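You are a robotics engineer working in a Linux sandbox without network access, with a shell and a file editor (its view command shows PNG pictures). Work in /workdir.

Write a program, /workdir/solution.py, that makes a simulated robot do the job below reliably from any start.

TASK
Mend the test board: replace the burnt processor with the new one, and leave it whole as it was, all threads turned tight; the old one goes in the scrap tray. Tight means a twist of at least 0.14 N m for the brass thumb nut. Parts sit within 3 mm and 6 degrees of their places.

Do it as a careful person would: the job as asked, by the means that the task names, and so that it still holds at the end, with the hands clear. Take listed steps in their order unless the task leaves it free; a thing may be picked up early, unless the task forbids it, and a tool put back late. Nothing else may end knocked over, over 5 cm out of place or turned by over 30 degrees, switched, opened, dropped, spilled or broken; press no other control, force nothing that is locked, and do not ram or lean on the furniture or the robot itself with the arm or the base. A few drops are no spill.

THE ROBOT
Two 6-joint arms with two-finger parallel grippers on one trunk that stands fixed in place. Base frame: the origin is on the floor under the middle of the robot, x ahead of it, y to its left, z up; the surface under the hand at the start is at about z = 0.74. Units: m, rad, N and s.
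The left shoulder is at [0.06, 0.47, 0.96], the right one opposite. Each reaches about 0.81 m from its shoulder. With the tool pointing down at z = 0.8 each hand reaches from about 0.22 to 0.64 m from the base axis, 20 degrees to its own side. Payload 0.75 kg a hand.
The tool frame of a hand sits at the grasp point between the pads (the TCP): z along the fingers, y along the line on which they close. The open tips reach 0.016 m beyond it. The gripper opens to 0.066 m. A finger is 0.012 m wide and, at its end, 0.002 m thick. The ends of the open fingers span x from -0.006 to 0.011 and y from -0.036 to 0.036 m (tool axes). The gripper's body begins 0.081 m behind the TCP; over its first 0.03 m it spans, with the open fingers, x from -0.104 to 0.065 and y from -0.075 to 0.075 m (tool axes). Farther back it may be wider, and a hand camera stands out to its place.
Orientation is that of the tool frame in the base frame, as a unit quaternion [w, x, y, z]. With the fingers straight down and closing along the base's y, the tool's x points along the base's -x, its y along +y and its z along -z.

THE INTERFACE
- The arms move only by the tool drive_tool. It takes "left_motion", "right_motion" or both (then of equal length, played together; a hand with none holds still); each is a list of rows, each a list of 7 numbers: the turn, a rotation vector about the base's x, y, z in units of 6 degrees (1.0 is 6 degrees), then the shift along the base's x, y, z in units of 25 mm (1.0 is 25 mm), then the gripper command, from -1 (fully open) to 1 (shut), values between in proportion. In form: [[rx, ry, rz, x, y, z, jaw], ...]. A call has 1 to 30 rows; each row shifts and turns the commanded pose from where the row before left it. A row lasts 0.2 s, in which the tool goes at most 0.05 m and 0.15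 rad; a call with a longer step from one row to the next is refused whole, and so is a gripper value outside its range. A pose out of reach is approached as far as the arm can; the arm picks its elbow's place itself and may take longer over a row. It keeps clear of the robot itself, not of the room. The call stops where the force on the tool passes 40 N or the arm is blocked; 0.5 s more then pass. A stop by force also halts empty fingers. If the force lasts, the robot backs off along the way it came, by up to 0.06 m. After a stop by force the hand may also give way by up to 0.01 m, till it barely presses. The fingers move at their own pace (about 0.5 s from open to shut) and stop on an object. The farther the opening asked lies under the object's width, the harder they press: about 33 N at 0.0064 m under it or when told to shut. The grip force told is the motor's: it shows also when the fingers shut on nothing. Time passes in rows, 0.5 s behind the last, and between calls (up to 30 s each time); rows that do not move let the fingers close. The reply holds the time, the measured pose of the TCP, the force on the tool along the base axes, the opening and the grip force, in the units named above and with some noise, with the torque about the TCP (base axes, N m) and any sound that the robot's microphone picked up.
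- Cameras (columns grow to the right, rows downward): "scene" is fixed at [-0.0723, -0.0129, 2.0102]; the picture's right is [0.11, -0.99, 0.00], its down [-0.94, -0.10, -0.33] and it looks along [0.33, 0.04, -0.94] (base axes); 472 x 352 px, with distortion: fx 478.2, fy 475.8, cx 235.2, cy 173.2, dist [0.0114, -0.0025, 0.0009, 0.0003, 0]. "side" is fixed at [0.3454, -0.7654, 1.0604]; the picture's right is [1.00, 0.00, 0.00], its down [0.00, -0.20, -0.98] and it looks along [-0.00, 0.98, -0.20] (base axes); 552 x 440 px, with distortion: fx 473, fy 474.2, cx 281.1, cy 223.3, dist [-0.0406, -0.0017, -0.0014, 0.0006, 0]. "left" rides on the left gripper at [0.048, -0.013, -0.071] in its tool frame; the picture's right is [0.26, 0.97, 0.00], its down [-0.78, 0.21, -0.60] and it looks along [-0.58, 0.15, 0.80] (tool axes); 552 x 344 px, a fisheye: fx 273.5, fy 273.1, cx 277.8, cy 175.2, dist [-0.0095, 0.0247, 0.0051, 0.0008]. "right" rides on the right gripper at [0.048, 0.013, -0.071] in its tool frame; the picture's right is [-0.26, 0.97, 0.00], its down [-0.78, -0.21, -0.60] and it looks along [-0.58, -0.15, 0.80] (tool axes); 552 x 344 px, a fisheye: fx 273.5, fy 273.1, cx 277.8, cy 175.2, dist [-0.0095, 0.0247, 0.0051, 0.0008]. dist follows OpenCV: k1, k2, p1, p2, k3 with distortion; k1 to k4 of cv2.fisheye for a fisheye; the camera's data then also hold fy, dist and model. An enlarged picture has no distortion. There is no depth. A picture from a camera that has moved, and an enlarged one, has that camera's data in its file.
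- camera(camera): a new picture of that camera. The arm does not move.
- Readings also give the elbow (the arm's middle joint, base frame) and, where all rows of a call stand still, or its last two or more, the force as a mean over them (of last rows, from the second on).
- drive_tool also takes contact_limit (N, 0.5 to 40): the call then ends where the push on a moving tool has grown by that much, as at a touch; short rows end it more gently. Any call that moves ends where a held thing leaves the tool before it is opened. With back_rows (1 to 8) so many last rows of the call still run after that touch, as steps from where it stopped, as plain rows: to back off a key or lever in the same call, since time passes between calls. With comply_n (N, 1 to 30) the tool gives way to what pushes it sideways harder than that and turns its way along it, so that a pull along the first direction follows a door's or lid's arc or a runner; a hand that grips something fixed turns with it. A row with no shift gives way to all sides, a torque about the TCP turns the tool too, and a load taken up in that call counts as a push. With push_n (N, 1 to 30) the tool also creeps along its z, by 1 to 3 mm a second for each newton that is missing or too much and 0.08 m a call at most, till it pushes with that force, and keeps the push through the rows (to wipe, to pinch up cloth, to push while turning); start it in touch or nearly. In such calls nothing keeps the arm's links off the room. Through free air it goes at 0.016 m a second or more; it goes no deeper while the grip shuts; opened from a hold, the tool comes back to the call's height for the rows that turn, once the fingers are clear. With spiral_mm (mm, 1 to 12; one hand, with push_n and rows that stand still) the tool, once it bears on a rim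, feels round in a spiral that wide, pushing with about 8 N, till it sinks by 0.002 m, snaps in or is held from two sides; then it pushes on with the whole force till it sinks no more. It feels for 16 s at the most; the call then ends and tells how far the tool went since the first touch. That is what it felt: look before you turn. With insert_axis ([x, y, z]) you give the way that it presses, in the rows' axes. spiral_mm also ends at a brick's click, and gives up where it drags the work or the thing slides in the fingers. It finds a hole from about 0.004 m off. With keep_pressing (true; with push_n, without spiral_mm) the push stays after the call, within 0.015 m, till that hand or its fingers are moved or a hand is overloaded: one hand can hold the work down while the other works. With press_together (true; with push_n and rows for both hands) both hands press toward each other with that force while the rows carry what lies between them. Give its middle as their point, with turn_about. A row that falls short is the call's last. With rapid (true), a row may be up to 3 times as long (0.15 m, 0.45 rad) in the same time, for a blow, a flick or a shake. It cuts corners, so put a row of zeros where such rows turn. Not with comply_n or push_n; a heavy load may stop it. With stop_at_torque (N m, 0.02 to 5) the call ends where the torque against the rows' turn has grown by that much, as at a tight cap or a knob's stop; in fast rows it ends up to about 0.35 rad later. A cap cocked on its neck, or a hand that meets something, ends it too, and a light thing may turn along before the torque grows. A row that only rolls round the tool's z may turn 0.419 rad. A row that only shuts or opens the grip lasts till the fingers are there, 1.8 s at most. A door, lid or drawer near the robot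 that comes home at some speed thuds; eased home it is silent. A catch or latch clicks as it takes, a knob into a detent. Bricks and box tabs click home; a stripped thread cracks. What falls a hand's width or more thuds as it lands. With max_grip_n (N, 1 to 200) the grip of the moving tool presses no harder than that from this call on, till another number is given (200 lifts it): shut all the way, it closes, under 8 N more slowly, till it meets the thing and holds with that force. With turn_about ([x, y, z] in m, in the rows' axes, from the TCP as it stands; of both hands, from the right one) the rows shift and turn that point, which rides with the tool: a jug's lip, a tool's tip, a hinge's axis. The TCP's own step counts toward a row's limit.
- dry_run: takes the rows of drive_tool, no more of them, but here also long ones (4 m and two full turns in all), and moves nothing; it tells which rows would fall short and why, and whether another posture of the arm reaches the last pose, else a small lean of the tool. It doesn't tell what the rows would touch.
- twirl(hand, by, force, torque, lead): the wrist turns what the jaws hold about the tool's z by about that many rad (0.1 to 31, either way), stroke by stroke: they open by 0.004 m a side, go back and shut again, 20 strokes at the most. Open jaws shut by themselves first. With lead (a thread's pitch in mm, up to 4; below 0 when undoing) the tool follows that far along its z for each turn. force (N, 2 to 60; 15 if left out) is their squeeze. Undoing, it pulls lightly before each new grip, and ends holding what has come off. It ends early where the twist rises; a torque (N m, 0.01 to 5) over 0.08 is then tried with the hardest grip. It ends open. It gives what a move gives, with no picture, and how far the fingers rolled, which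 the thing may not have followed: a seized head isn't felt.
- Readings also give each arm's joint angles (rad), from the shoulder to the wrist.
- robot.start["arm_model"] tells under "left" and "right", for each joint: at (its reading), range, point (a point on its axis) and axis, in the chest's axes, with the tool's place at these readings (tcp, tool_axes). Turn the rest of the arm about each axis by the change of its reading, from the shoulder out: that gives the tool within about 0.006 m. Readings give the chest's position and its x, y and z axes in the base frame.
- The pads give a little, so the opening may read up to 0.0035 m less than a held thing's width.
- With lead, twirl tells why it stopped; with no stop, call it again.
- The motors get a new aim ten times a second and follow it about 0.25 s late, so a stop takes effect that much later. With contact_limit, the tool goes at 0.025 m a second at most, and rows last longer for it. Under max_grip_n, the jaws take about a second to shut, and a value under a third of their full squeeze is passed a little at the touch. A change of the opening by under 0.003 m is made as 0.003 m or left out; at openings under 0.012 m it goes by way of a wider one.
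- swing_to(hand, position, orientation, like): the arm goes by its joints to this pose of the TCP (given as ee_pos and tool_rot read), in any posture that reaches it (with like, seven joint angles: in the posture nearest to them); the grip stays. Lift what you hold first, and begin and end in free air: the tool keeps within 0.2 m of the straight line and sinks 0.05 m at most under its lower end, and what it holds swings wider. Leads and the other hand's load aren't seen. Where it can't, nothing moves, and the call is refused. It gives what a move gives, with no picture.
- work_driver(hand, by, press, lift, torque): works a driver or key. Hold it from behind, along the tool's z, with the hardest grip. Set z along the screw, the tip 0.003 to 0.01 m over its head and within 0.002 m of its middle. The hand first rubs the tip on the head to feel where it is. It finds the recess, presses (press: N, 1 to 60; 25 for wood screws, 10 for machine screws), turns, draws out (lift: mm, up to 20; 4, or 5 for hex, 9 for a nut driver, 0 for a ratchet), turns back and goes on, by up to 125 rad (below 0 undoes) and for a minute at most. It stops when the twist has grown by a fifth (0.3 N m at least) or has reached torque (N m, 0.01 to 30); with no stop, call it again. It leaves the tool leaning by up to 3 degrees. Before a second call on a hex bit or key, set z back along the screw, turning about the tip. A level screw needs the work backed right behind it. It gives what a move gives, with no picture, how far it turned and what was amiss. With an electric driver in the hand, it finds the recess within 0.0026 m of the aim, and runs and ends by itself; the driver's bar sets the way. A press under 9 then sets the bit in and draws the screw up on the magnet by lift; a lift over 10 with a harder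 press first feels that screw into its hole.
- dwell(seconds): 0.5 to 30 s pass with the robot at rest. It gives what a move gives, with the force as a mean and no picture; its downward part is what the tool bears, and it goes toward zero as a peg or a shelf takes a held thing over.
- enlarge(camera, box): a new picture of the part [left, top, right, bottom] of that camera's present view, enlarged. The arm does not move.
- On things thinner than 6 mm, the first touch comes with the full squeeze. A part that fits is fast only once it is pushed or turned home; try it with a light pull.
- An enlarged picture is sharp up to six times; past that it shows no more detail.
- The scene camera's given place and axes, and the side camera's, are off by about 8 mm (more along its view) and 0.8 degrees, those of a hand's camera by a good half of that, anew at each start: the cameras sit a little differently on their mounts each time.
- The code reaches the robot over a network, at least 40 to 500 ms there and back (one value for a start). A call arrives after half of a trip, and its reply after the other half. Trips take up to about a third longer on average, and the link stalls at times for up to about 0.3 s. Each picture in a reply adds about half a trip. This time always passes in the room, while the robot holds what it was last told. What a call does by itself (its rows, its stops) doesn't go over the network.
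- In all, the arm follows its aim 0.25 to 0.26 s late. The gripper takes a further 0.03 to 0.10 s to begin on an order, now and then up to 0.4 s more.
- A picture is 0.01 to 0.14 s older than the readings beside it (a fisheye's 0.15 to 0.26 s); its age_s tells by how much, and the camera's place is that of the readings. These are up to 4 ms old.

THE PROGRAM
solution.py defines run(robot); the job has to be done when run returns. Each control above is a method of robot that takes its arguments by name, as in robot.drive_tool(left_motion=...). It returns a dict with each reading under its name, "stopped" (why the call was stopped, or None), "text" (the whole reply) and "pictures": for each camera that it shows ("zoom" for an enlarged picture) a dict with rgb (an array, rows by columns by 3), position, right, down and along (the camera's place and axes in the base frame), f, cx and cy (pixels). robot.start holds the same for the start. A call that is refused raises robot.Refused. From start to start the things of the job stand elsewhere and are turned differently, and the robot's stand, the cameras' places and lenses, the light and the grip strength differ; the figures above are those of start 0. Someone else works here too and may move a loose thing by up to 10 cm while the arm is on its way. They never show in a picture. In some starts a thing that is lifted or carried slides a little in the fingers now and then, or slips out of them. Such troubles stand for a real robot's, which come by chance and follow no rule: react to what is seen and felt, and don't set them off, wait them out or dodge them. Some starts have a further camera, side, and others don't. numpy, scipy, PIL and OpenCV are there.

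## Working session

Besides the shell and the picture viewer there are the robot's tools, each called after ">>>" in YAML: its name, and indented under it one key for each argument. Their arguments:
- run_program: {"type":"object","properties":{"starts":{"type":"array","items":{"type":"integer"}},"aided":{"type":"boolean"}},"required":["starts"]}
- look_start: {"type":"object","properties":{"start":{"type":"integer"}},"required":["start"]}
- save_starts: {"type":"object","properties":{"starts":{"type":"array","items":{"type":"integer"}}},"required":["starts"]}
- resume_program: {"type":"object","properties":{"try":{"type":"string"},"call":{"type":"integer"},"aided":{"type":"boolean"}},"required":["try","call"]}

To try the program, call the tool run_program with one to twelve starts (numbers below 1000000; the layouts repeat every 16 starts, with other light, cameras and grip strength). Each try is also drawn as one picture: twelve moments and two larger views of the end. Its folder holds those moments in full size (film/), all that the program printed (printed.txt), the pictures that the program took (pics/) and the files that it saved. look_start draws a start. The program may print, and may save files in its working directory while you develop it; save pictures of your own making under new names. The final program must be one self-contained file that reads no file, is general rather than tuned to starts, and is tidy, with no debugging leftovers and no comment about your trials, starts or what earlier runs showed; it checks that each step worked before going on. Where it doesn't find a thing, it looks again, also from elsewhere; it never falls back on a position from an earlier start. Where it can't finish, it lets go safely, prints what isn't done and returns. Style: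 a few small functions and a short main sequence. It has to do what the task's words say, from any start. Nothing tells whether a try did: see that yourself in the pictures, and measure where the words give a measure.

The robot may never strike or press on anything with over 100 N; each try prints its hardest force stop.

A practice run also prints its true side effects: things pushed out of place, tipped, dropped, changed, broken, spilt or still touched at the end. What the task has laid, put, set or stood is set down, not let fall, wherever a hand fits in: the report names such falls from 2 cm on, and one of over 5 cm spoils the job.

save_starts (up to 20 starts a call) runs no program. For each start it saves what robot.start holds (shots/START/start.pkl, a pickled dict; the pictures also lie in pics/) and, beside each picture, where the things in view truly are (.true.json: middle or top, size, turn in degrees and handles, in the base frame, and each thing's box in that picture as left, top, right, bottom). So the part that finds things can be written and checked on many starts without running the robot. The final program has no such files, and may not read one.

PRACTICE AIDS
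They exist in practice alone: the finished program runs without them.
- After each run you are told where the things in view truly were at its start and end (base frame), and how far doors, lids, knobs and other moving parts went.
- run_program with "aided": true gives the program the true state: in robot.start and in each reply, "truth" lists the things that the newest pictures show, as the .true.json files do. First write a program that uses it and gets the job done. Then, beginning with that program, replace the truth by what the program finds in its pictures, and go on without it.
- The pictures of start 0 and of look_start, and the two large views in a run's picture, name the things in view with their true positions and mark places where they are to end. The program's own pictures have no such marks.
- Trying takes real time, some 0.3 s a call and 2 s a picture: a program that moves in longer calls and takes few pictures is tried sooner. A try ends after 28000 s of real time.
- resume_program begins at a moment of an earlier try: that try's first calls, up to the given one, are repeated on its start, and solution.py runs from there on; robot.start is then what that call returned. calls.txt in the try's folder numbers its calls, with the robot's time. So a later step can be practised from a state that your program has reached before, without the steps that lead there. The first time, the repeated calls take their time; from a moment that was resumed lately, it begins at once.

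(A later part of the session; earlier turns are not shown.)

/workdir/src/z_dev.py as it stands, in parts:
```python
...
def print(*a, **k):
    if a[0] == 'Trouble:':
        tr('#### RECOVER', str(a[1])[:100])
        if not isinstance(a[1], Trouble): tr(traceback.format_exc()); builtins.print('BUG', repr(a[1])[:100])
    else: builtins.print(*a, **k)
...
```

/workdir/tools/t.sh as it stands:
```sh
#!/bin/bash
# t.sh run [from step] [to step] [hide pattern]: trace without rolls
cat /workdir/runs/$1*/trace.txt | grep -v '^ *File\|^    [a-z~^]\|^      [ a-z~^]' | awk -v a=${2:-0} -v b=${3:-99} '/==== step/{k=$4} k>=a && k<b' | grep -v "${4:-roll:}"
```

```bash
cd /workdir && cat src/c_arm.py && cat exp/chips.py exp/full.py tools/build.sh tools/e.sh
```

```text
# ---------------------------------------------------------------- the arms

JOINTS = [0, 1, 3, 4, 5, 6]
STRAIGHT_ELBOW = 0.196
STEADY_ELBOW = 0.65  # stretched farther than this, the arm follows its command badly


class Arm:
    """One arm: its joints' readings, their errors, and moves that allow for friction."""

    def __init__(self, robot, side, bench):
        self.robot, self.side, self.bench = robot, side, bench
        self.sign = 1 if side == "left" else -1
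        model, chest = robot.start["arm_model"][side], np.array(robot.start["chest position"])
        self.mirror = np.array([self.sign, 1, 1, self.sign, 1, self.sign])
        self.zero = np.array(model["at"])[JOINTS] * self.mirror
        self.points = np.array(model["point"])[JOINTS] + chest
        self.axes = np.array([a / norm(a) for a in np.array(model["axis"])[JOINTS]]) * self.mirror[:, None]
        self.limits = np.array(model["range"])[JOINTS] + np.outer([5, 1, 5, 5, 5, 6], (0.01, -0.01))
        self.limits[2, 0] = STEADY_ELBOW
        self.home = frame_of_axes(model["tcp"] + chest, model["tool_axes"])
        self.lens = View(robot.start["pictures"][side])
        self.mount = inv(self.home) @ self.lens.pose
        self.gain = 1.0
        self.rest = self.out_of_sight(np.array(robot.start["pictures"]["scene"]["position"]))
        self.error = np.zeros(15)
        self.doubt = np.diag(np.r_[np.array([1.2, 1.2, 1.5, 2.5, 2.5, 4]) * DEG, np.array([20, 20, 4]) * MM,
                                   np.array([1.5, 1, 0.01]) * MM, np.array([0.5, 0.5, 0.01]) * DEG] ** 2)
        self.aim = None
        self.bias = np.zeros((2, 6))
        self.opening = OPEN
        self.read(robot.start)
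        self.last_seen = self.joints
        self.ready = False

    def read(self, reply):
        self.reply = reply
        self.width = reply[self.side + "_grip_width"]
        turn = Rotation.from_quat(np.roll(reply[self.side + "_tool_rot"], -1)).as_rotvec()
        self.joints = self.descend_on(frame(reply[self.side + "_ee_pos"], turn),
                                      np.array(reply[self.side + "_joint angles"])[JOINTS] * self.mirror)[0]

    def chain(self, joints):
        """The tool's pose in the base frame, and how it turns and shifts with each joint."""
        pose, axes, points = np.eye(4), [], []
        for axis, point, angle in zip(self.axes, self.points, joints - self.zero):
            axes.append(pose[:3, :3] @ axis)
            points.append(carry(pose, point))
            link = frame(turn=axis * angle)
            link[:3, 3] = point - link[:3, :3] @ point
            pose = pose @ link
        pose = pose @ self.home
        return pose, np.c_[axes, np.cross(axes, pose[:3, 3] - points)].T

    def pose(self, joints=None, error=None):
        """Where the tool truly is, in the board's frame."""
        joints = self.joints if joints is None else joints
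        error = self.error if error is None else error
        flange = self.bench.base @ self.chain(joints + error[:6])[0]
        return nudged(flange, error[6:9]) @ frame(error[9:12], error[12:])

    def descend_on(self, goal, joints):
        """Joint angles that bring the chain to a pose in the base frame, and the miss that is left."""
        for _ in range(25):
            pose, jacobian = self.chain(joints)
            miss = gap(goal, pose)
            if norm(miss) < 2e-6:
                break
            step = np.linalg.solve(jacobian.T @ jacobian + 1e-5 * np.eye(6), jacobian.T @ miss)
            joints = joints + step / max(1, abs(step[:5]).max() / 0.4)
            joints[2] = max(joints[2], STRAIGHT_ELBOW + 0.05)
        return joints, norm(miss)

    def exact(self, goal):
        """The readings at which the tool truly has this pose, or None if it is out of reach."""
        goal = inv(self.bench.base) @ nudged(goal @ inv(frame(self.error[9:12], self.error[12:])), -self.error[6:9])
        offset = goal[:2, 3] - self.points[0, :2]
        joints, miss = self.descend_on(goal, np.array([-np.arctan2(offset[1], offset[0]), 0.5, 1.4, 0, 1.3, 0]))
        joints -= self.error[:6]
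        joints[5] = np.clip(wrapped(joints[5]), *self.limits[5])
        inside = (joints >= self.limits[:, 0]).all() and (joints <= self.limits[:, 1]).all()
        return joints if inside and miss < 1e-4 else None

    def distance(self, places):
        return norm((places - carry(self.bench.base, self.points[0]))[..., :2], axis=-1)

    def outward(self, pose):
        away = pose[:3, 3] - carry(self.bench.base, self.points[0])
        return away * (1, 1, 0) / norm(away[:2])

    def leaning(self, goal, lean, depth=TIP):
        """The goal, leaning outward about the point that lies so deep beyond the TCP."""
        pivot = frame((0, 0, depth))
        return nudged(goal @ pivot, turn=np.cross(self.outward(goal), (0, 0, lean))) @ inv(pivot)

    def lean_for(self, goal, depth=TIP):
        """The least lean with which the goal is within reach."""
        def reaches(lean):
            return self.exact(self.leaning(goal, lean, depth)) is not None

        least, most = 0.0, next(filter(reaches, np.radians([0, 1, 4, 10, 20, 30, 40])), np.inf)
        while 0.05 * DEG < most - least < np.inf:
            lean = (least + most) / 2
            least, most = (least, lean) if reaches(lean) else (lean, most)
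        return most

    def reaching(self, goal, depth=TIP):
        lean = self.lean_for(goal, depth)
        if lean == np.inf:
            raise Trouble(f"the {self.side} arm does not reach its goal")
        return self.leaning(goal, lean, depth)

    def clearance(self, pose, width):
        """How far the gripper stays from the arm's column and the platform on which it stands."""
        points = carry(self.chain(self.exact(pose))[0], gripper(width))
        above = np.maximum(points[:, 0] - PLATFORM_FRONT, points[:, 2] - PLATFORM_TOP)
        return np.minimum(above, norm((points - self.points[0])[:, :2], axis=1) - COLUMN).min()

    def solve(self, goal):
        return self.exact(self.reaching(goal))

    def lead(self, joints, way=0):
        """The command at which the joints come to rest at these angles, when they arrive going this way."""
        reach = norm(self.chain(joints)[0][:2, 3] - self.points[0, :2])
        back, forth = self.bias + 1e-3 * np.array([[-2.2, -72 * reach, -13, -2.2, -3.8, -3],
                                                   [2.2, -8 * reach, 0, 2.2, 3.8, 3]])
        return joints + (back + forth) / 2 + way * (forth - back) / 2

    def swing(self, aim):
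        """Go by the joints; unlike the rows, this names the command outright."""
        pose = self.chain(aim)[0]
        self.read(self.robot.swing_to(hand=self.side, position=pose[:3, 3].tolist(),
                                      orientation=np.roll(Rotation.from_matrix(pose[:3, :3]).as_quat(), 1).tolist(),
                                      like=np.insert(aim * self.mirror, 2, 0).tolist()))
        self.aim = self.joints if self.reply["stopped"] else aim

    def settle(self):
        """Aim anew at where the arm is."""
        self.swing(self.lead(self.joints))

    def drive(self, aims):
        """Send joint commands as rows."""
        jaw = float(np.clip(1 - 2 * self.opening / OPEN, -1, 1))
        poses = [self.chain(aim)[0] for aim in (self.aim, *aims)]
        steps = [gap(after, before) / np.repeat([6 * DEG, 0.025], 3) for before, after in zip(poses, poses[1:])]
        rows = []
        for step, before, after in zip(steps, (self.aim, *aims), aims):
            count = int(max(norm(step[:3]) / (1.4 if (after - before)[:5].any() else 3.8), norm(step[3:]) / 1.9)) + 1
            rows += [[*(step / count).tolist(), jaw]] * count
        for first in range(0, len(rows), 30):
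            self.read(self.robot.drive_tool(**{self.side + "_motion": rows[first:first + 30]}))
            stopped = self.reply["stopped"]
            if stopped:
                self.aim = self.joints
                self.settle()
                raise Trouble(stopped)
        self.aim = aims[-1]

    def play(self, path):
        """Drive through joint waypoints, each joint aimed past its point by what its friction holds back."""
        at, way, aims = self.joints, np.zeros(6), []
        for joints in path:
            moving = abs(joints - at) > 0.0006
            way, at = np.where(moving, np.sign(joints - at), way), np.where(moving, joints, at)
            aims.append(self.lead(joints, way))
        self.drive(aims)

    def line(self, goal, stride):
        """Poses along a straight line from here to the goal."""
        start, end = self.pose(), self.solve(goal)
        shift = goal[:3, 3] - start[:3, 3]
        count = int(max(norm(shift) / stride, abs(end - self.joints).max() / min(5 * stride, 0.1)) + 1)
        poses = []
        for share in np.arange(count) / count:
            poses.append(self.pose(self.joints + share * (end - self.joints)))
            poses[-1][:3, 3] = start[:3, 3] + share * shift
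        return poses + [goal]

    def move(self, goal, stride=0.02):
        self.play([self.solve(pose) for pose in self.line(goal, stride)[1:]])

    def travel(self, goal, stride=0.03):
        """A long move; its rows let the command drift, so it is named anew at the end."""
        self.move(goal, stride)
        self.settle()

    def grip(self, opening):
        self.opening = opening
        self.drive([self.aim])

    def roll(self, angle, step=0.35):
        """Turn the last joint alone to this angle."""
        count = int(abs(angle - self.aim[5]) / step) + 1
        self.drive(np.linspace(self.aim, np.r_[self.aim[:5], angle], count + 1)[1:])

    def relax(self, share=0.3):
        """Bring the command of the three big joints back within their friction, so that they neither press nor creep."""
        low, high = (self.lead(self.joints, way * np.array([1, share, 0.8, 0, 0, 0])) for way in (-1, 1))
        aim = np.r_[np.clip(self.aim, low, high)[:3], self.aim[3:]]
        if abs(aim - self.aim).max() > 0.003:
            self.drive([aim])

    def trim(self, goal, across=0.6 * MM, up=2 * MM):
        """Take up what friction has left of a move, by the elbow and the wrist alone unless that tilts the tool."""
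        end = self.solve(goal)
        goal = self.pose(end)
        self.relax()
        for _ in range(12):
            miss = gap(goal, self.pose())
            step = self.steering(miss, abs(miss[5]) > up)
            if norm(gap(goal, self.pose(self.joints + step))[:3]) > 1.3 * DEG:
                change = end - self.joints
                self.play([end])
                self.bias += 0.4 * np.clip(end - self.joints, -0.008, 0.008) * [change < -0.002, change > 0.002]
                self.relax()
            elif norm(miss[3:5]) < across and abs(miss[5]) <= up:
                return
            else:
                self.drive([self.aim + 0.8 * step])
            if abs(self.aim - self.joints)[3:5].max() > 0.045:
                raise Trouble(f"the {self.side} hand is held back")

    def steering(self, miss, with_height=False):
        """The turns of the wrist's joints that take up a miss sideways, and of the elbow for the height."""
        first, last = (2, 6) if with_height else (3, 5)
        jacobian = self.chain(self.joints)[1][2:last, first:]
        return np.r_[np.zeros(first), np.linalg.solve(jacobian, (miss * (0, 0, 0.5, 1, 1, 1))[2:last])]

    def sink(self, goal, way=UP, press=3 * MM):
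        """Go down along a line toward a pose in short steps, until it is reached or the hand bears on something."""
        plan, steer, lags = self.joints, np.zeros(6), [0.0, 0.0]
        while self.pose()[2, 3] > goal[2, 3] + MM:
            lag, height = lags[-1] - np.median(lags), self.pose()[2, 3]
            if lag > 3 * press or lag > press and self.reply[self.side + "_force"][2] > 5:
                return
            step = np.linalg.solve(self.chain(plan)[1], np.r_[0, 0, 0, -2 * MM * way / way[2]])
            plan = plan + step
            self.drive([self.lead(plan, np.sign(np.round(step / 0.0006))) + steer])
            lags.append(self.pose()[2, 3] - self.pose(plan)[2, 3])
            if self.pose()[2, 3] < height - MM:
                steer += 0.7 * self.steering(gap(at_height(goal, self.pose()[2, 3], way), self.pose()))
            else:
                steer[3:] -= step[3:]

    def snap(self, box=None):
        """A picture from the hand, whole or enlarged, placed by the arm's present error."""
        if box is None:
            view = View(self.robot.camera(camera=self.side)["pictures"][self.side], self.gain)
        else:
            view = View(self.robot.enlarge(camera=self.side, box=box)["pictures"]["zoom"], self.gain)
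        view.pose = self.pose() @ self.mount
        return view

    def box_round(self, points):
        self.lens.pose = self.pose() @ self.mount
        return self.lens.box_round(points)

    def locate(self):
        """Correct the arm's error by the board's print; tells whether the print was seen."""
        self.read(self.robot.dwell(seconds=0.5))
        box = self.box_round(carry(upright(0, 0, PCB), cuboid(0.19, 0.19, 0, 0)))
        view = self.snap(box if max(box[2] - box[0], box[3] - box[1]) < 260 else None)
        travel = np.minimum(abs(self.joints - self.last_seen), 1.0)
        drift = 0.001 + 0.006 * travel[:5].max() + 0.005 * travel
        self.doubt += np.diag(np.r_[drift, [0.2 * MM] * 3, np.zeros(6)] ** 2)
        self.last_seen = self.joints
        weight, start = np.linalg.cholesky(inv(self.doubt)).T, self.error
        pixel = view.focus[0] / self.lens.focus[0]
        for reach in (150 if self.doubt[6, 6] > 2e-4 else 30, 8, 3):
            pairs = match_print(view, self.bench.known, reach)
            if pairs is None:
                self.error = start
                return False
            fit = least_squares(lambda error: np.r_[
                softened((view.project(pairs[0], self.pose(error=error) @ self.mount) - pairs[1]).ravel() / pixel, 0.5) / 0.6,
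                weight @ (error - start)], self.error, x_scale=0.01)
            self.error = fit.x
            view.pose = self.pose() @ self.mount
        self.doubt = inv(fit.jac.T @ fit.jac)
        return True

    def find_fingers(self):
        """Learn how the camera sits on the hand from the fingertips' outline at two openings."""
        shots = []
        for opening in (0.02, 0.055):
            self.grip(opening)
            view = self.snap([150, 40, 400, 240])
            shots += [(view, finger(self.width, side)) for side in (-1, 1)]
        scores = [-blurred(view.rgb.max(-1), 1.0) for view, _ in shots]

        def mounted(x):
            return frame(guess + x[:3], x[3:]) @ self.mount

        for guess in sorted(product((0, -8 * MM, 8 * MM), repeat=3), key=norm):
            x, match = fit_outlines(scores, lambda x: [view.project(corners, mounted(x)) for view, corners in shots],
                                    np.r_[[5 * MM] * 3, [0.15 * DEG] * 3], (45, 30, 20, 12, 6, 3, 2))
            if match > 0.48:
                self.mount = mounted(x)
                return True
        return False

    def out_of_sight(self, camera):
        """A pose in the base frame at which the arm does not hide the bench from the fixed camera."""
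        sight = WORKPLACE - camera

        def aside(pose):
            rays = carry(pose, np.outer(np.linspace(0, -0.25, 6), UP)) - camera
            return min(np.min(norm(np.cross(rays, sight), axis=1) / norm(rays, axis=1)), 0.44)

        return max((upright(*self.points[0, :2], 0, bearing * DEG * self.sign) @ downward(0.245, 0, 1.02)
                    for bearing in (12, -80, 50)), key=aside)

    def resting_place(self):
        return self.bench.base @ self.rest

    def calibrate(self):
        """Tie the camera to the fingers, and the joints' readings to the board."""
        shoulder = carry(self.bench.base, self.points[0])[:2]
        facing = np.arctan2(-shoulder[1], -shoulder[0])

        def look_from(distance, height, turn):
            x, y = shoulder * max(distance / norm(shoulder), 1 - 0.56 / norm(shoulder))
            self.travel(downward(x, y, height, facing + turn))
            return True

        if not any(look_from(distance, 0.88, 0) and self.find_fingers() for distance in (0.22, 0.17, 0.27)):
            raise Trouble(f"the {self.side} camera does not see its fingers")
        self.opening = OPEN
        if not any([look_from(0.035, 0.91, turn) and self.locate() for turn in (0, -1.5, 1.5)]):
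            raise Trouble(f"the {self.side} camera does not see the board")
        self.gain = self.gain * self.snap().balance()
        self.ready = True


RESUME = None
import random
CYCLES = 5
def drop_on_route(job, chip, origin, target):
    hand = job.nearest_hand(SOCKET)
    job.find(chip)
    if chip.tipping() and not chip.burnt: job.stand_up(chip, hand)
    job.fetch(chip, hand, chip.laid(origin)); hand.carry_to(chip.laid(origin))
    left = [RND.uniform(0.015, apart(origin, target()) - 0.01)]; _drive = hand.drive
    def drive(aims):
        at = hand.chain(hand.aim)[0]
        for i, aim in enumerate(aims):
            p = hand.chain(aim)[0]; left[0] -= apart(p, at); at = p
            if left[0] < 0:
                del hand.drive
                if i: _drive(aims[:i])
                was = hand.pose() @ hand.hold
                hand.opening = hand.width + 0.006; _drive(aims[i:i + 2]); hand.robot.dwell(seconds=1.0); hand.opening = 0; _drive([hand.aim]); hand.settle()
                job.recover(); job.clear_view(); job.robot.camera(camera='scene')
                tr(f'#### DROP {chip.name} from {pp(was)}', true_of(chip.name)); raise StopIteration
        _drive(aims)
    hand.drive = drive
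    try: hand.carry_to(chip.laid(target()))
    except StopIteration: pass
    finally: hand.__dict__.pop('drive', None)
def experiment(robot):
    global RND
    RND = random.Random(int(robot.start['left_ee_pos'][0] * 1e4) + int(robot.start['right_force'][0] * 10))
    job, first = (load_state(RESUME[0]), RESUME[1]) if RESUME else (Job(robot), 0)
    rest = None
    for k, (_, step) in list(enumerate(job.steps()))[first:6]:
        if k: save_state(job, k)
        tr(f'==== step {k}'); rest = job.fresh.pose
        for c in range(CYCLES if k in (4, 5) else 1):
            if k == 4: job.persist(lambda: drop_on_route(job, job.burnt, SOCKET, lambda: upright(*job.tray.pose[:2, 3], TRAY_FLOOR, wrapped(yaw_of(job.tray.pose), np.pi / 2))))
            if k == 5: job.persist(lambda: drop_on_route(job, job.fresh, rest, lambda: SOCKET))
            if not job.persist(step): return print('FAILED at', k)
    print('DONE')
RESUME = None
def experiment(robot):
    job, first = (load_state(RESUME[0]), RESUME[1]) if RESUME else (Job(robot), 0)
    for k, (_, step) in list(enumerate(job.steps()))[first:]:
        if k: save_state(job, k)
        tr(f'==== step {k}')
        if not job.persist(step): return print('FAILED at', k)
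    print('DONE')
#!/bin/bash
# build.sh [exp file [run step]]
cd /workdir; cat src/[a-y]_*.py > solution.py
if [ -n "$1" ]; then cat src/z_dev.py "$1" >> solution.py; fi
if [ -n "$2" ]; then echo "RESUME = ('/workdir/runs/$2/s$3.pkl', $3)" >> solution.py; grep "==== step $3" runs/$2/trace.txt; fi
python3 -m py_compile solution.py
#!/bin/bash
# e.sh run: drops and troubles
for r in /workdir/runs/$1*; do echo "== ${r##*/}"; grep "====\|####" $r/trace.txt | sed 's/#### //; s/RECOVER/!/; s/processor//; s/  */ /g; s/==== step/s/; s/\[ /[/; s/\.[0-9]*//g; s/DROP/D/; s/the //g' | grep -v "! test drop" | cut -c1-${2:-130} | awk '/ s [0-9]+$/{s=$3; next} {k=$0; sub(/^ *[0-9]+ /,"",k); if (k==last) {printf "+"; next}; last=k; printf "\ns%s%s", s, $0}'; echo; done
```

```bash
cd /workdir && cat src/z_dev.py | head -120; python3 - <<'E'
import json,glob,numpy as np
for s in range(200,216):
    f=glob.glob(f'/workdir/shots/{s}/**/*scene*.true.json',recursive=True)
    if not f: f=glob.glob(f'/workdir/shots/**/{s}*scene*.true.json',recursive=True)
    if not f: print('none',s); continue
    d=json.load(open(f[0]))
    if s==200: print(json.dumps(d)[:900])
E
```

```text
# ======== DEV ONLY
import pickle, time, traceback, functools
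np.set_printoptions(precision=1, suppress=True, linewidth=200)
LOG = []; TR = open('trace.txt', 'w'); VIEWS = []; R = [None]
def tr(*a): print(f'{R[0].n:4d}', *a, file=TR, flush=True)
class Spy:
    def __init__(s, robot):
        s._r = robot; s.start = robot.start; s.Refused = robot.Refused; s.n = 0; s.truth = {}; R[0] = s; s.note(robot.start)
    def note(s, r):
        for i, t in enumerate(r.get('truth') or []):
            if 'centre' in t: s.truth.setdefault(t['name'], []); s.truth[t['name']] = [u for u in r['truth'] if u['name'] == t['name']]
    def __getattr__(s, name):
        def call(**kw):
            r = getattr(s._r, name)(**kw); s.n += 1; s.note(r)
            extra = [f'{k}={v}' for k, v in r.items() if k not in ('text', 'truth', 'pictures', 'time', 'taken', 'stopped') and not k.startswith(('left_', 'right_', 'chest', 'left joints', 'right joints')) and 'times' not in k and not k.startswith(('stops so', 'stopped in'))]
            if r.get('stopped') or extra: tr(f'   !! [{name}] {str(r.get("stopped"))[:90]}', *extra)
            LOG.append((s.n, name, kw, {k: v for k, v in r.items() if k != 'pictures'}))
            return r
        return call
def pp(p): return f'{(p[:3,3]-(0,0,TABLE))/MM} y{yaw_of(p)/DEG:.1f} t{tilt_of(p)/DEG:.1f}'
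def true_of(name):
    T = R[0].truth; key = {'left nut': 'brass thumb nut', 'right nut': 'brass thumb nut', 'finned block': 'finned aluminium block', 'clamp bar': 'black clamp bar'}.get(name, name)
    if key not in T or not ORIGIN: return ''
    return ' T:' + ' '.join(f"({(t['centre'][0]-ORIGIN[0])/MM:.0f},{(t['centre'][1]-ORIGIN[1])/MM:.0f},{(t['foot_top_z'][0]-TABLE)/MM:.0f} y{t['yaw']+90:.0f} t{t['tilt']})" for t in T[key])
ORIGIN = []
def wrap(cls, name, after):
    f = getattr(cls, name)
    @functools.wraps(f)
    def g(self, *a, **k):
        try: r = f(self, *a, **k)
        except Trouble as t: tr(f'   xx {name}: {t}'); raise
        txt = after(self, r, *a, **k)
        if txt: tr(f'{name}:', txt)
        return r
    setattr(cls, name, g)
def st(h): return f'{h.side[0]} {pp(h.pose())} F{np.array(h.reply[h.side + "_force"])} w{h.width/MM:.1f} g{h.reply[h.side + "_grasp_force"]}'
def _fit(s, r, view, pose, *a):
    VIEWS.append(dict(n=R[0].n, name=s.name, view={**view.__dict__, 'rgb': view.rgb.clip(0, 255).astype(np.uint8)}, guess=pose, args=a, pose=r[0], match=r[1]))
wrap(Part, 'fit', _fit)
def _best(s, r, part, guesses, *a):
    L = [e for e in VIEWS if e['n'] == R[0].n]; e = [e for e in L if e['pose'] is r][0]
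    VIEWS[-len(L):] = [dict(e, guess=guesses[0])]
    return f"{part.name} {pp(r)} d{gap(r, guesses[0])[3:]/MM} m{e['match']:.2f} of {len(L)}" + true_of(part.name)
_best_fit = Hand.best_fit
def best_fit(s, part, guesses, *a):
    try: r = _best_fit(s, part, guesses, *a)
    except Trouble: tr('fit: FAIL', _best(s, max((e for e in VIEWS if e['n'] == R[0].n), key=lambda e: e['match'])['pose'], part, guesses)); raise
    tr('fit:', _best(s, r, part, guesses)); return r
Hand.best_fit = best_fit
wrap(Arm, 'locate', lambda s, r: None if r else 'FAILED')
_trim = Arm.trim
def trim(s, goal, *a):
    n = R[0].n; g = s.pose(s.solve(goal)); _trim(s, goal, *a)
    if R[0].n - n > 6: tr(f'trim: {R[0].n - n} calls, miss {gap(s.pose(), g)[3:]/MM}')
Arm.trim = trim
wrap(Arm, 'calibrate', lambda s, r: f'{s.side} {s.error[:6]/DEG} {s.error[6:12]/MM}')
wrap(Arm, 'roll', lambda s, r, *a, **k: f'q{s.joints[5]:.2f} lag {(s.joints[5]-s.aim[5])*1000:.0f} T{s.reply[s.side + "_torque"][2]} z{(s.pose()[2,3]-TABLE)/MM:.1f} w{s.width/MM:.1f}' if s.opening == 0 else None)
wrap(Hand, 'lower', lambda s, r, goal, *a: st(s) + f' off {gap(s.pose(), goal)[3:]/MM}')
wrap(Arm, 'drive', lambda s, r, *a, **k: SINK and SINK.append((s.pose()[:3, 3] - at_height(SINK[0], s.pose()[2, 3], WAY[0])[:3, 3] * (1, 1, 0) - SINK[0][:3, 3] * (0, 0, 1)) / MM)); WAY = [UP]
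SINK = []; _sink = Arm.sink
def sink(s, goal, *a):
    WAY[0] = a[0] if a else UP; SINK[:] = [goal]; _sink(s, goal, *a); tr('sink:', *[f'{p[0]:.1f},{p[1]:.1f},{p[2]:.1f}' for p in SINK[1:]], f'F{s.reply[s.side + "_force"][2]}'); SINK[:] = []
Arm.sink = sink
wrap(Hand, 'close_on', lambda s, r, *a: st(s))
wrap(Hand, 'comes_off', lambda s, r, n: f'{r} ' + st(s))
wrap(Hand, 'check_hold', lambda s, r: f'{s.hold[:3,3]/MM} tilt {s.hold[:2,2]/DEG}')
wrap(Bar, 'slide', lambda s, r, v, p: f'{r/MM:.1f} at {pp(p)}' + true_of('clamp bar'))
wrap(Job, 'find', lambda s, r, p, *a: f'{p.name} {pp(p.pose)}' + true_of(p.name))
wrap(Job, 'set_aside', lambda s, r, p, *a: f'{p.name} {pp(r)}')
wrap(Job, 'turning_place', lambda s, r, *a: f'{r[0].side} {pp(r[1])}')
wrap(Hand, 'regrip', lambda s, r, n, a: f'z{(n.pose[2,3]-TABLE)/MM:.2f}')
def save_state(job, k):
    import copy
    def strip(o): return {k: v for k, v in o.__dict__.items() if k != 'robot'}
    class P(pickle.Pickler):
        def persistent_id(s, o): return 'robot' if o is R[0] else None
        def reducer_override(s, o):
            if type(o).__name__ in CLASSES: return (dict, ((('__c', type(o).__name__),),), None, None, iter(o.__dict__.items()))
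            return NotImplemented
    P(open(f's{k}.pkl', 'wb')).dump(dict(job=job, origin=list(ORIGIN), n=R[0].n))
CLASSES = ('Job', 'Hand', 'Bench', 'View', 'Nut', 'Block', 'Chip', 'Tray', 'Bar')
def load_state(path):
    class U(pickle.Unpickler):
        def persistent_load(s, i): return R[0]
    d = U(open(path, 'rb')).load(); made = {}
    def build(o):
        if isinstance(o, list): return [build(v) for v in o]
        if isinstance(o, dict) and '__c' in o:
            if id(o) not in made:
                c = globals()[o['__c']]; made[id(o)] = x = c.__new__(c); x.__dict__.update({k: build(v) for k, v in o.items() if k != '__c'})
            return made[id(o)]
        return o
    ORIGIN[:] = d['origin']; R[0].n = d['n']; job = build(d['job']); fresh = Job.__new__(Job); job.robot = R[0]
    for h in job.hands:
        if not hasattr(h, 'mirror'): h.mirror = m = np.array([h.sign, 1, 1, h.sign, 1, h.sign]); h.zero = h.zero * m; h.axes = h.axes * m[:, None]; h.joints = h.joints * m; h.aim = h.aim * m; h.last_seen = h.last_seen * m; h.error[:6] *= m
    job.bench.parts = [*job.nuts, job.block, job.burnt, job.fresh, job.tray]
    for p in job.bench.parts: p.misses = Counter(); p.decoys = []
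    if not hasattr(job, 'bar'): job.bar = Bar('clamp bar', SEAT @ SLOT); job.spare = None
    return job
def side_look(bench, p, half=0.05, start=0):
    v = View(pickle.load(open('/workdir/shots/%d/start.pkl' % start, 'rb'))['pictures']['side']); v.pose = bench.base @ v.pose
    R[0].enlarge(camera='side', box=v.box_round(np.array(p) + cuboid(2*half, 0, -half*.8, half*.8)))
import builtins
def print(*a, **k):
    if a[0] == 'Trouble:':
        tr('#### RECOVER', str(a[1])[:100])
        if not isinstance(a[1], Trouble): tr(traceback.format_exc()); builtins.print('BUG', repr(a[1])[:100])
    else: builtins.print(*a, **k)
real_run = run
def run(robot):
    robot = Spy(robot)
    if 'finned aluminium block' in robot.truth and robot.start['time'] < 1: ORIGIN[:] = robot.truth['finned aluminium block'][0]['centre']
    try: experiment(robot)
    except Exception as e: tr(traceback.format_exc()); print('FAILED', repr(e)[:200])
    finally: pickle.dump(LOG, open('log.pkl', 'wb')); pickle.dump(VIEWS, open('views.pkl', 'wb'))
{"time_s": 0.0, "things": [{"name": "new processor", "centre": [0.294, 0.01, 0.755], "size": [0.038, 0.038, 0.004], "yaw": -100.0, "tilt": 0, "foot_top_z": [0.753, 0.757], "box": [262, 176, 285, 199]}, {"name": "finned aluminium block", "centre": [0.412, 0.162, 0.78], "size": [0.058, 0.058, 0.034], "yaw": -90.0, "tilt": 0, "foot_top_z": [0.763, 0.797], "box": [167, 191, 207, 231]}, {"name": "black clamp bar", "centre": [0.412, 0.162, 0.773], "size": [0.136, 0.013, 0.009], "yaw": -90.0, "tilt": 0, "foot_top_z": [0.769, 0.778], "box": [171, 190, 205, 234]}, {"name": "brass thumb nut", "centre": [0.412, 0.222, 0.788], "size": [0.022, 0.022, 0.021], "yaw": -90.0, "tilt": 0, "foot_top_z": [0.778, 0.799], "box": [164, 229, 175, 240]}, {"name": "brass thumb nut", "centre":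 [0.412, 0.102, 0.788], "size": [0.022, 0.022, 0.021], "yaw": -90.0, "tilt": 0, "foot_top_z": [0.778, 0.799], "box": [199, 1
```

```bash
cd /workdir && python3 - <<'E'
import json,glob,numpy as np
for s in range(208,224):
    f=glob.glob(f'/workdir/shots/{s}/**/*scene*.true.json',recursive=True)
    d=json.load(open(f[0]))['things']
    o=[t for t in d if t['name'].startswith('finned')][0]['centre']
    print(s%16,o[:2],[(t['name'][:12],np.round((np.array(t['centre'])-o)[:2]*1000).astype(int).tolist(),t['yaw']) for t in d if 'new' in t['name'] or 'tray' in t['name']])
E
ls runs | grep -c . ; grep -il "fell\|fall\|dropp" runs/*/*.txt | head; ls runs/067_start403
```

```text
0 [0.412, 0.112] [('new processo', [-145, -104], -86.0), ('scrap tray', [25, -200], -90.0)]
1 [0.412, 0.212] [('new processo', [-102, -150], -91.0), ('scrap tray', [12, -176], 24.0)]
2 [0.462, 0.212] [('new processo', [-120, -171], -93.0), ('scrap tray', [25, -200], -90.0)]
3 [0.412, 0.112] [('new processo', [-139, -142], -61.0), ('scrap tray', [25, -200], -90.0)]
4 [0.412, 0.112] [('new processo', [-113, -206], -99.0), ('scrap tray', [5, -204], 161.0)]
5 [0.412, 0.112] [('new processo', [-109, -168], -69.0), ('scrap tray', [-4, -173], -83.0)]
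6 [0.462, -0.038] [('new processo', [-151, -196], -104.0), ('scrap tray', [-5, -175], -103.0)]
7 [0.462, 0.162] [('new processo', [-178, -112], -80.0), ('scrap tray', [9, -192], -80.0)]
8 [0.412, 0.162] [('new processo', [-118, -152], -100.0), ('scrap tray', [25, -200], -90.0)]
9 [0.412, 0.112] [('new processo', [-115, -151], -92.0), ('scrap tray', [12, -200], -56.0)]
10 [0.462, 0.062] [('new processo', [-147, -96], -96.0), ('scrap tray', [25, -200], -90.0)]
11 [0.462, 0.062] [('new processo', [-160, -46], -81.0), ('scrap tray', [25, -200], -90.0)]
12 [0.412, 0.112] [('new processo', [-89, -250], -119.0), ('scrap tray', [25, -200], -90.0)]
13 [0.362, 0.212] [('new processo', [-84, -221], -59.0), ('scrap tray', [25, -200], -90.0)]
14 [0.412, 0.112] [('new processo', [-119, -217], -56.0), ('scrap tray', [25, -200], -90.0)]
15 [0.362, 0.212] [('new processo', [-79, -232], -110.0), ('scrap tray', [25, -200], -90.0)]
169
runs/005_start0/printed.txt
runs/053_start77/trace.txt
calls.txt
film
film.png
pics
printed.txt
solution.py
```

```bash
cd /workdir && tools/e.sh 071 110 | cut -c1-140 | head -120
```

```text
== 071_start209

s4 434 D burnt from [-8 -11 45 ] y4 t0 T:(-6,-10,19 y-7 t5)
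s4 566 D burnt from [-28 -36 55] y14 t0 T:(-15,-105,-1 y198 t164)
s4 685 D burnt from [-43 -67 48] y23 t179 T:(-38,-63,13 y194 t175)
s4 816 D burnt from [-12 -122 38] y25 t179 T:(-6,-122,-2 y201 t133)
s4 965 D burnt from [-25 -96 41] y25 t179 T:(-11,-100,-2 y181 t160)
s51078 D new from [-80 -120 26] y-1 t1 T:(-82,-121,0 y-3 t21)
s51207 D new from [-44 -57 44] y-0 t0 T:(-43,-55,14 y-2 t16)
s51325 D new from [-43 -58 44] y-0 t0 T:(-38,-57,14 y3 t0)
s51442 D new from [-98 -149 27] y-1 t1 T:(-99,-149,13 y-2 t0)
s51558 D new from [-50 -70 35] y-0 t0 T:(-46,-68,14 y-10 t19)
== 071_start210

s4 440 D burnt from [-27 -33 58] y-0 t0 T:(15,-49,11 y231 t149)
s4 539 ! fingers missed burnt 
s4 596 ! something is in way at burnt 
s4 634 ! fingers missed burnt +
s4 716 ! something is in way at burnt +++++
s4 930 ! fingers missed burnt 
s4 969 ! something is in way at burnt 
s41005 ! fingers missed burnt 
s41039 ! something is in way at burnt +
s41106 ! fingers missed burnt 
s41146 ! something is in way at burnt +
s41293 D burnt from [-27 -35 62] y0 t179 T:(-7,-38,11 y215 t147)
s41417 D burnt from [-46 -67 40] y2 t179 T:(-50,-105,-1 y184 t167)
s41509 ! fingers missed burnt 
s41618 D burnt from [-46 -60 47] y1 t179 T:(-42,-59,13 y201 t168)
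s51737 D new from [-69 -94 35] y-1 t0 T:(-68,-97,0 y-1 t25)
s51861 D new from [-55 -77 35] y-0 t0 T:(-45,-101,0 y-47 t19)
s51899 ! something is in way at new +
s52068 D new from [-30 -39 57] y-0 t0 T:(-33,-76,14 y196 t180)
s52072 ! there is no room to turn new over+++++++++
== 071_start212

s4 430 D burnt from [-19 -134 39] y-19 t11 T:(-38,-138,0 y-50 t46)
s4 471 ! burnt is not at its last place
s4 540 ! burnt is nowhere to be seen
s4 593 ! something is in way at burnt 
s4 621 ! burnt is not at its last place
s4 690 ! burnt is nowhere to be seen
s4 810 ! stopped in row 5 (right hand): held thing left tool; commanded pose is now measured 
s4 854 ! stopped in row 9 (right hand): held thing left tool; commanded pose is now measured 
s4 889 ! something is in way at burnt 
s4 994 D burnt from [-33 -41 49] y-14 t0 T:(-41,-48,14 y-27 t24)
s41034 ! something is in way at burnt 
s41206 D burnt from [-40 -52 43] y-16 t0 T:(-38,-56,14 y-24 t8)
s41378 D burnt from [-22 -125 37] y-20 t10 T:(-21,-129,0 y-20 t0)
s41413 ! burnt slipped from fingers
s41454 ! stopped in row 23 (right hand): held thing left tool; commanded pose is now measured
s41568 D burnt from [-39 -51 43] y-17 t0 T:(-35,-52,14 y-13 t0)
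s51732 D new from [-95 -175 29] y-6 t6 T:(-92,-176,0 y-4 t11)
s51896 D new from [-24 -33 57] y-0 t0 T:(-24,-56,14 y-22 t0)
s52007 D new from [-61 -101 36 ] y-2 t2 T:(-59,-98,4 y0 t34)
s52129 D new from [-59 -90 36] y-2 t1 T:(-61,-102,0 y0 t22)
s52173 ! something is in way at new ++
s52298 ! stopped in row 5 (right hand): held thing left tool; commanded pose is now measured 
s52343 ! something is in way at new +++++
== 071_start213

s4 434 D burnt from [-31 -100 35] y6 t4 T:(-36,-97,0 y0 t26)
s4 618 D burnt from [-41 -68 34] y6 t1 T:(-39,-66,14 y6 t9)
s4 785 D burnt from [-28 -104 35] y6 t4 T:(-30,-103,4 y7 t29)
s4 827 ! something is in way at burnt 
s41000 D burnt from [-47 -60 44] y7 t0 T:(-42,-60,14 y14 t16)
s41101 ! stopped in row 5 (right hand): held thing left tool; commanded pose is now measured 
s41199 D burnt from [-19 -133 36] y7 t8 T:(-21,-143,4 y8 t29)
s51325 D new from [-38 -49 43] y0 t0 T:(-32,-53,14 y-3 t0)
s51443 D new from [-49 -68 35] y2 t0 T:(-47,-72,14 y-12 t19)
s51572 D new from [-90 -140 35] y15 t0 T:(-88,-137,0 y17 t21)
s51702 D new from [-19 -22 48] y0 t0 T:(-18,-19,19 y2 t16)
s51801 ! stopped in row 11 (left hand): held thing left tool; commanded pose is now measured 
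s51864 D new from [-68 -101 36 ] y8 t0 T:(-65,-101,0 y9 t22)
== 071_start214

s2 328 ! stopped in row 27 (right hand): force on tool passed its limit at 40 N (readings are fro
s4 508 D burnt from [-37 -81 36] y-12 t0 T:(-37,-82,14 y-12 t0)
s4 627 D burnt from [-41 -53 44] y-11 t0 T:(-37,-55,14 y-17 t8)
s4 751 D burnt from [-37 -82 35] y-12 t0 T:(-40,-96,0 y0 t27)
s4 875 D burnt from [-22 -27 57] y-6 t1 T:(-35,-45,14 y-10 t30)
s41011 D burnt from [-30 -102 35] y-12 t0 T:(-25,-101,4 y-12 t33)
s41046 ! something is in way at burnt +++++
s51407 D new from [-23 -33 55] y-2 t0 T:(-5,-31,14 y0 t23)
s51539 D new from [-45 -62 44] y0 t0 T:(-39,-61,14 y1 t0)
s51660 D new from [-101 -134 33] y-7 t0 T:(-100,-129,0 y6 t36)
s51786 D new from [-114 -152 34] y-9 t0 T:(-114,-152,0 y-9 t0)
s51842 ! new does not sit in its place
s51957 D new from [-107 -143 34] y-8 t0 T:(-106,-142,0 y-9 t0)
s52020 ! new does not sit in its place++++
s52303 ! fingers missed new 
== 071_start217

s4 458 D burnt from [-36 -46 55] y26 t0 T:(-45,-61,13 y32 t168)
s4 608 ! burnt is not as it should be+
s4 658 ! left hand is held back
s4 684 ! right hand is held back
s4 718 ! something is in way at burnt 
s4 740 ! burnt is not as it should be
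s4 766 ! left hand is held back
s4 791 ! right hand is held back
s4 811 ! left hand is held back
s4 828 ! burnt is not as it should be
s4 850 ! left hand is held back
s4 871 ! right hand is held back
s4 893 ! left hand is held back
s4 916 ! burnt is not as it should be
s4 941 ! left hand is held back
s4 962 ! right hand is held back
s4 984 ! left hand is held back
s41007 ! burnt is not as it should be
s41034 ! left hand is held back
s41055 ! right hand is held back
```

```bash
cd /workdir && tools/t.sh 071_start217 440 745 | cut -c1-210 | head -70
```

```text
(no output)
```

```bash
cd /workdir && cat tools/t.sh; awk '$1>=440 && $1<=800' runs/071_start217/trace.txt | cut -c1-200 | head -70
```

```text
#!/bin/bash
# t.sh run [from step] [to step] [hide pattern]: trace without rolls
cat /workdir/runs/$1*/trace.txt | grep -v '^ *File\|^    [a-z~^]\|^      [ a-z~^]' | awk -v a=${2:-0} -v b=${3:-99} '/==== step/{k=$4} k>=a && k<b' | grep -v "${4:-roll:}"
 444 fit: burnt processor [-0.7 -1.  43.7] y0.2 t0.5 d[ 0.1  0.  -0.1] m1.00 of 1 T:(-1,0,44 y0 t0)
 444 check_hold: [ 3.8  0.2 18. ] tilt [ 0.4 -0.3]
 446 fit: burnt processor [-0.9  0.  44.4] y-0.1 t0.1 d[-0.  -0.1 -0.1] m0.99 of 1 T:(-1,0,45 y0 t0)
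 446 check_hold: [ 3.8  0.2 18.1] tilt [ 0.3 -0.4]
 458 #### DROP burnt processor from [-36.5 -46.6  55.7] y26.3 t0.1  T:(-45,-61,13 y32 t168)
 459 find: scrap tray [  12.4 -200.3    0. ] y-55.9 t0.0 T:(12,-200,0 y34 t0)
 462 find: burnt processor [-41.  -64.4   4.4] y33.4 t180.0 T:(-45,-61,13 y32 t168)
 463 find: burnt processor [-41.  -64.5   4.4] y33.2 t180.0 T:(-45,-61,13 y32 t168)
 464 set_aside: burnt processor [-143.5  -76.5    0. ] y-0.0 t0.0
 470 fit: burnt processor [-43.5 -61.2  20.2] y32.1 t168.5 d[-3.5  3.3 15.8] m0.90 of 1 T:(-45,-61,13 y32 t168)
 476 fit: burnt processor [-44.  -61.2  21.3] y32.0 t168.3 d[-0.4 -0.   1.1] m0.91 of 1 T:(-45,-61,13 y32 t168)
 485 trim: 9 calls, miss [-0.3  0.4  1.3]
 496 sink: -0.7,1.9,19.5 -0.2,0.6,16.0 0.7,-0.2,14.4 0.1,-0.1,12.3 -0.6,-0.1,11.4 -0.7,0.2,9.8 -0.5,-0.1,8.7 -1.3,-0.2,7.1 -0.8,0.7,4.0 -0.7,0.7,4.0 -0.7,0.7,4.0 F11.2
 496 lower: l [-40.4 -62.6  34.2] y-57.5 t168.0 F[-9.6 13.3 11.2] w44.3 g1.2 off [-0.9  0.6 -1. ]
 498 close_on: l [-39.7 -64.1  35.2] y-57.5 t168.3 F[ 1.3 -1.6  8.2] w36.4 g32.9
 500 fit: burnt processor [-44.2 -60.5  52.4] y31.5 t168.7 d[ 1.2 -1.4  0.5] m0.90 of 1 T:(-45,-60,44 y32 t169)
 500 check_hold: [ 2.   0.1 13.6] tilt [0.6 0.5]
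 505 fit: burnt processor [   6.2 -190.5   38.6] y34.5 t163.5 d[ 0.2 -0.3 -0.2] m0.90 of 1 T:(6,-190,28 y34 t163)
 505 check_hold: [ 1.8  0.1 13.9] tilt [1.  0.9]
 506 fit: scrap tray [  12.9 -202.3   -1. ] y-56.2 t0.6 d[ 0.6 -2.  -1. ] m0.84 of 1 T:(12,-200,0 y34 t0)
 508 fit: burnt processor [   6.3 -189.5   46.3] y34.4 t163.2 d[ 0.  -0.  -0.1] m0.91 of 1 T:(6,-189,36 y34 t162)
 508 check_hold: [ 1.7  0.1 14. ] tilt [0.9 1.1]
 513 fit: burnt processor [   5.9 -189.7   40.6] y34.0 t163.0 d[-0. -0.  0.] m0.90 of 1 T:(5,-189,31 y34 t162)
 513 check_hold: [ 1.7  0.1 14. ] tilt [1.  1.1]
 515 fit: burnt processor [   5.1 -190.2   18.6] y33.7 t163.8 d[-0.   0.   0.1] m0.90 of 1 T:(5,-190,9 y33 t163)
 515 check_hold: [ 1.8  0.1 13.9] tilt [1.2 1.1]
 520 sink: -1.3,1.4,7.0 -1.3,1.4,4.5 -0.4,0.3,4.6 0.6,-1.1,4.7 1.0,-1.6,4.7 F7.4
 520 lower: l [   6.  -191.7   26.2] y-56.7 t161.3 F[ 1.2 -2.3  7.4] w36.4 g32.9 off [ 1.  -1.6 -1.3]
 527 find: scrap tray [  12.3 -200.4    0. ] y-56.0 t0.0 T:(12,-200,0 y34 t0)
 528 find: burnt processor [   8.  -194.4    7. ] y33.3 t180.0 T:(7,-193,3 y33 t162)
 529 find: burnt processor [   7.9 -194.4    7. ] y33.7 t180.0 T:(7,-193,3 y33 t162)
 530 find: burnt processor [   8.  -194.3    7. ] y33.7 t180.0 T:(7,-193,3 y33 t162)
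 531 set_aside: burnt processor [-145.   -76.5    0. ] y-0.0 t0.0
 550 calibrate: right [ 0.1 -0.1 -0.  -0.2  1.3  0.7] [ 5.3  3.3  0.5 -0.3  0.3 -0. ]
 556 fit: burnt processor [   7.5 -192.9    7.6] y33.3 t178.7 d[-0.7 -0.2  0.5] m0.94 of 1 T:(7,-193,3 y33 t162)
 561 locate: FAILED
 562 fit: burnt processor [   7.7 -193.4    8. ] y33.2 t178.9 d[ 0.2 -0.5  0.4] m0.94 of 1 T:(7,-193,3 y33 t162)
 572 sink: -0.2,-0.4,10.0 -0.8,-1.2,6.7 -0.1,0.3,5.8 -1.0,-0.1,3.2 -1.0,-0.2,2.9 -0.9,-0.1,2.9 -0.9,-0.1,2.8 F12.2
 572 lower: r [   9.5 -191.7   20.2] y33.5 t178.8 F[ -9.  -10.3  12.2] w43.6 g0.0 off [-0.9 -0.2 -2.2]
 574 close_on: r [   9.9 -190.7   20.3] y33.2 t178.9 F[-4.3 -5.7  4.9] w36.4 g33.0
 576 fit: burnt processor [   7.2 -192.8   40.1] y33.4 t178.9 d[0.6 0.3 0. ] m0.93 of 1 T:(7,-193,36 y33 t180)
 576 check_hold: [ 2.4 -0.1 12.4] tilt [-0.4 -0.2]
 581 fit: burnt processor [-147.2  -76.9   30. ] y0.1 t179.6 d[-0.4  0.1  0.5] m0.93 of 1 T:(-148,-77,26 y0 t179)
 581 check_hold: [ 2.8 -0.1 11.9] tilt [-0.8 -0.3]
 583 fit: burnt processor [-147.   -79.4   10.4] y0.0 t179.3 d[0. 0. 0.] m0.94 of 1 T:(-148,-79,6 y0 t180)
 583 check_hold: [ 2.8 -0.  11.9] tilt [-0.7 -0.4]
 588 sink: -1.6,-2.2,10.9 -1.3,-1.4,7.5 -1.2,-1.9,5.7 -0.9,-1.0,5.6 -0.5,-0.4,5.7 F13.6
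 588 lower: r [-142.6  -76.9   15.9] y0.1 t179.4 F[-4.3 -8.6 13.6] w36.4 g32.9 off [-0.5 -0.4 -0.3]
 595 find: burnt processor [-145.4  -75.6    4.4] y-0.0 t180.0 T:(-145,-75,0 y0 t180)
 596 set_aside: burnt processor [-73.  190.5   0. ] y-0.0 t0.0
 602 fit: burnt processor [-145.5  -75.3    4.6] y0.2 t178.8 d[-0.1  0.6  0.2] m0.93 of 1 T:(-145,-75,0 y0 t180)
 608 fit: FAIL burnt processor [-145.5  -75.3    4.6] y0.2 t178.8 d[0. 0. 0.] m0.00 of 1 T:(-208,-83,0 y1 t180)
 608 #### RECOVER the burnt processor is not as it should be
 618 find: burnt processor [-208.2  -83.5    4.4] y-0.0 t180.0 T:(-208,-83,0 y1 t180)
 619 find: burnt processor [-207.9  -83.5    4.4] y-0.0 t180.0 T:(-208,-83,0 y1 t180)
 620 set_aside: burnt processor [-142.  -78.    0.] y-0.0 t0.0
 626 fit: burnt processor [-202.4  -83.     1.9] y-0.0 t154.8 d[ 1.  -0.2 -2.5] m0.82 of 25 T:(-208,-83,0 y1 t180)
 631 locate: FAILED
 632 fit: FAIL burnt processor [-205.9  -83.     2.2] y-0.5 t154.8 d[-3.6 -0.   0.2] m0.47 of 1 T:(-208,-83,0 y1 t180)
 632 #### RECOVER the burnt processor is not as it should be
 640 find: burnt processor [-207.7  -83.5    4.4] y0.9 t180.0 T:(-208,-83,0 y1 t180)
 641 find: burnt processor [-207.9  -83.2    4.4] y-0.0 t180.0 T:(-208,-83,0 y1 t180)
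 642 set_aside: burnt processor [-142.  -75.    0.] y-0.0 t0.0
 647 locate: FAILED
 649 fit: burnt processor [-207.8  -83.8    4.5] y0.8 t179.9 d[0.7 0.4 0.1] m0.92 of 1 T:(-208,-83,0 y1 t180)
 652    !! [drive_tool] None left hand out of reach, approached as far as the arm can=row 5 (row 5: the arm would meet the robot's body; short by 0.004 m and 0.0 rad)
 654 locate: FAILED
 655 fit: burnt processor [-208.3  -84.2    4.3] y0.9 t179.9 d[-0.5 -0.4 -0.2] m0.92 of 1 T:(-208,-83,0 y1 t180)
 658 #### RECOVER the left hand is held back
 666 find: burnt processor [-207.8  -83.4    4.4] y-0.0 t180.0 T:(-208,-83,0 y1 t180)
```

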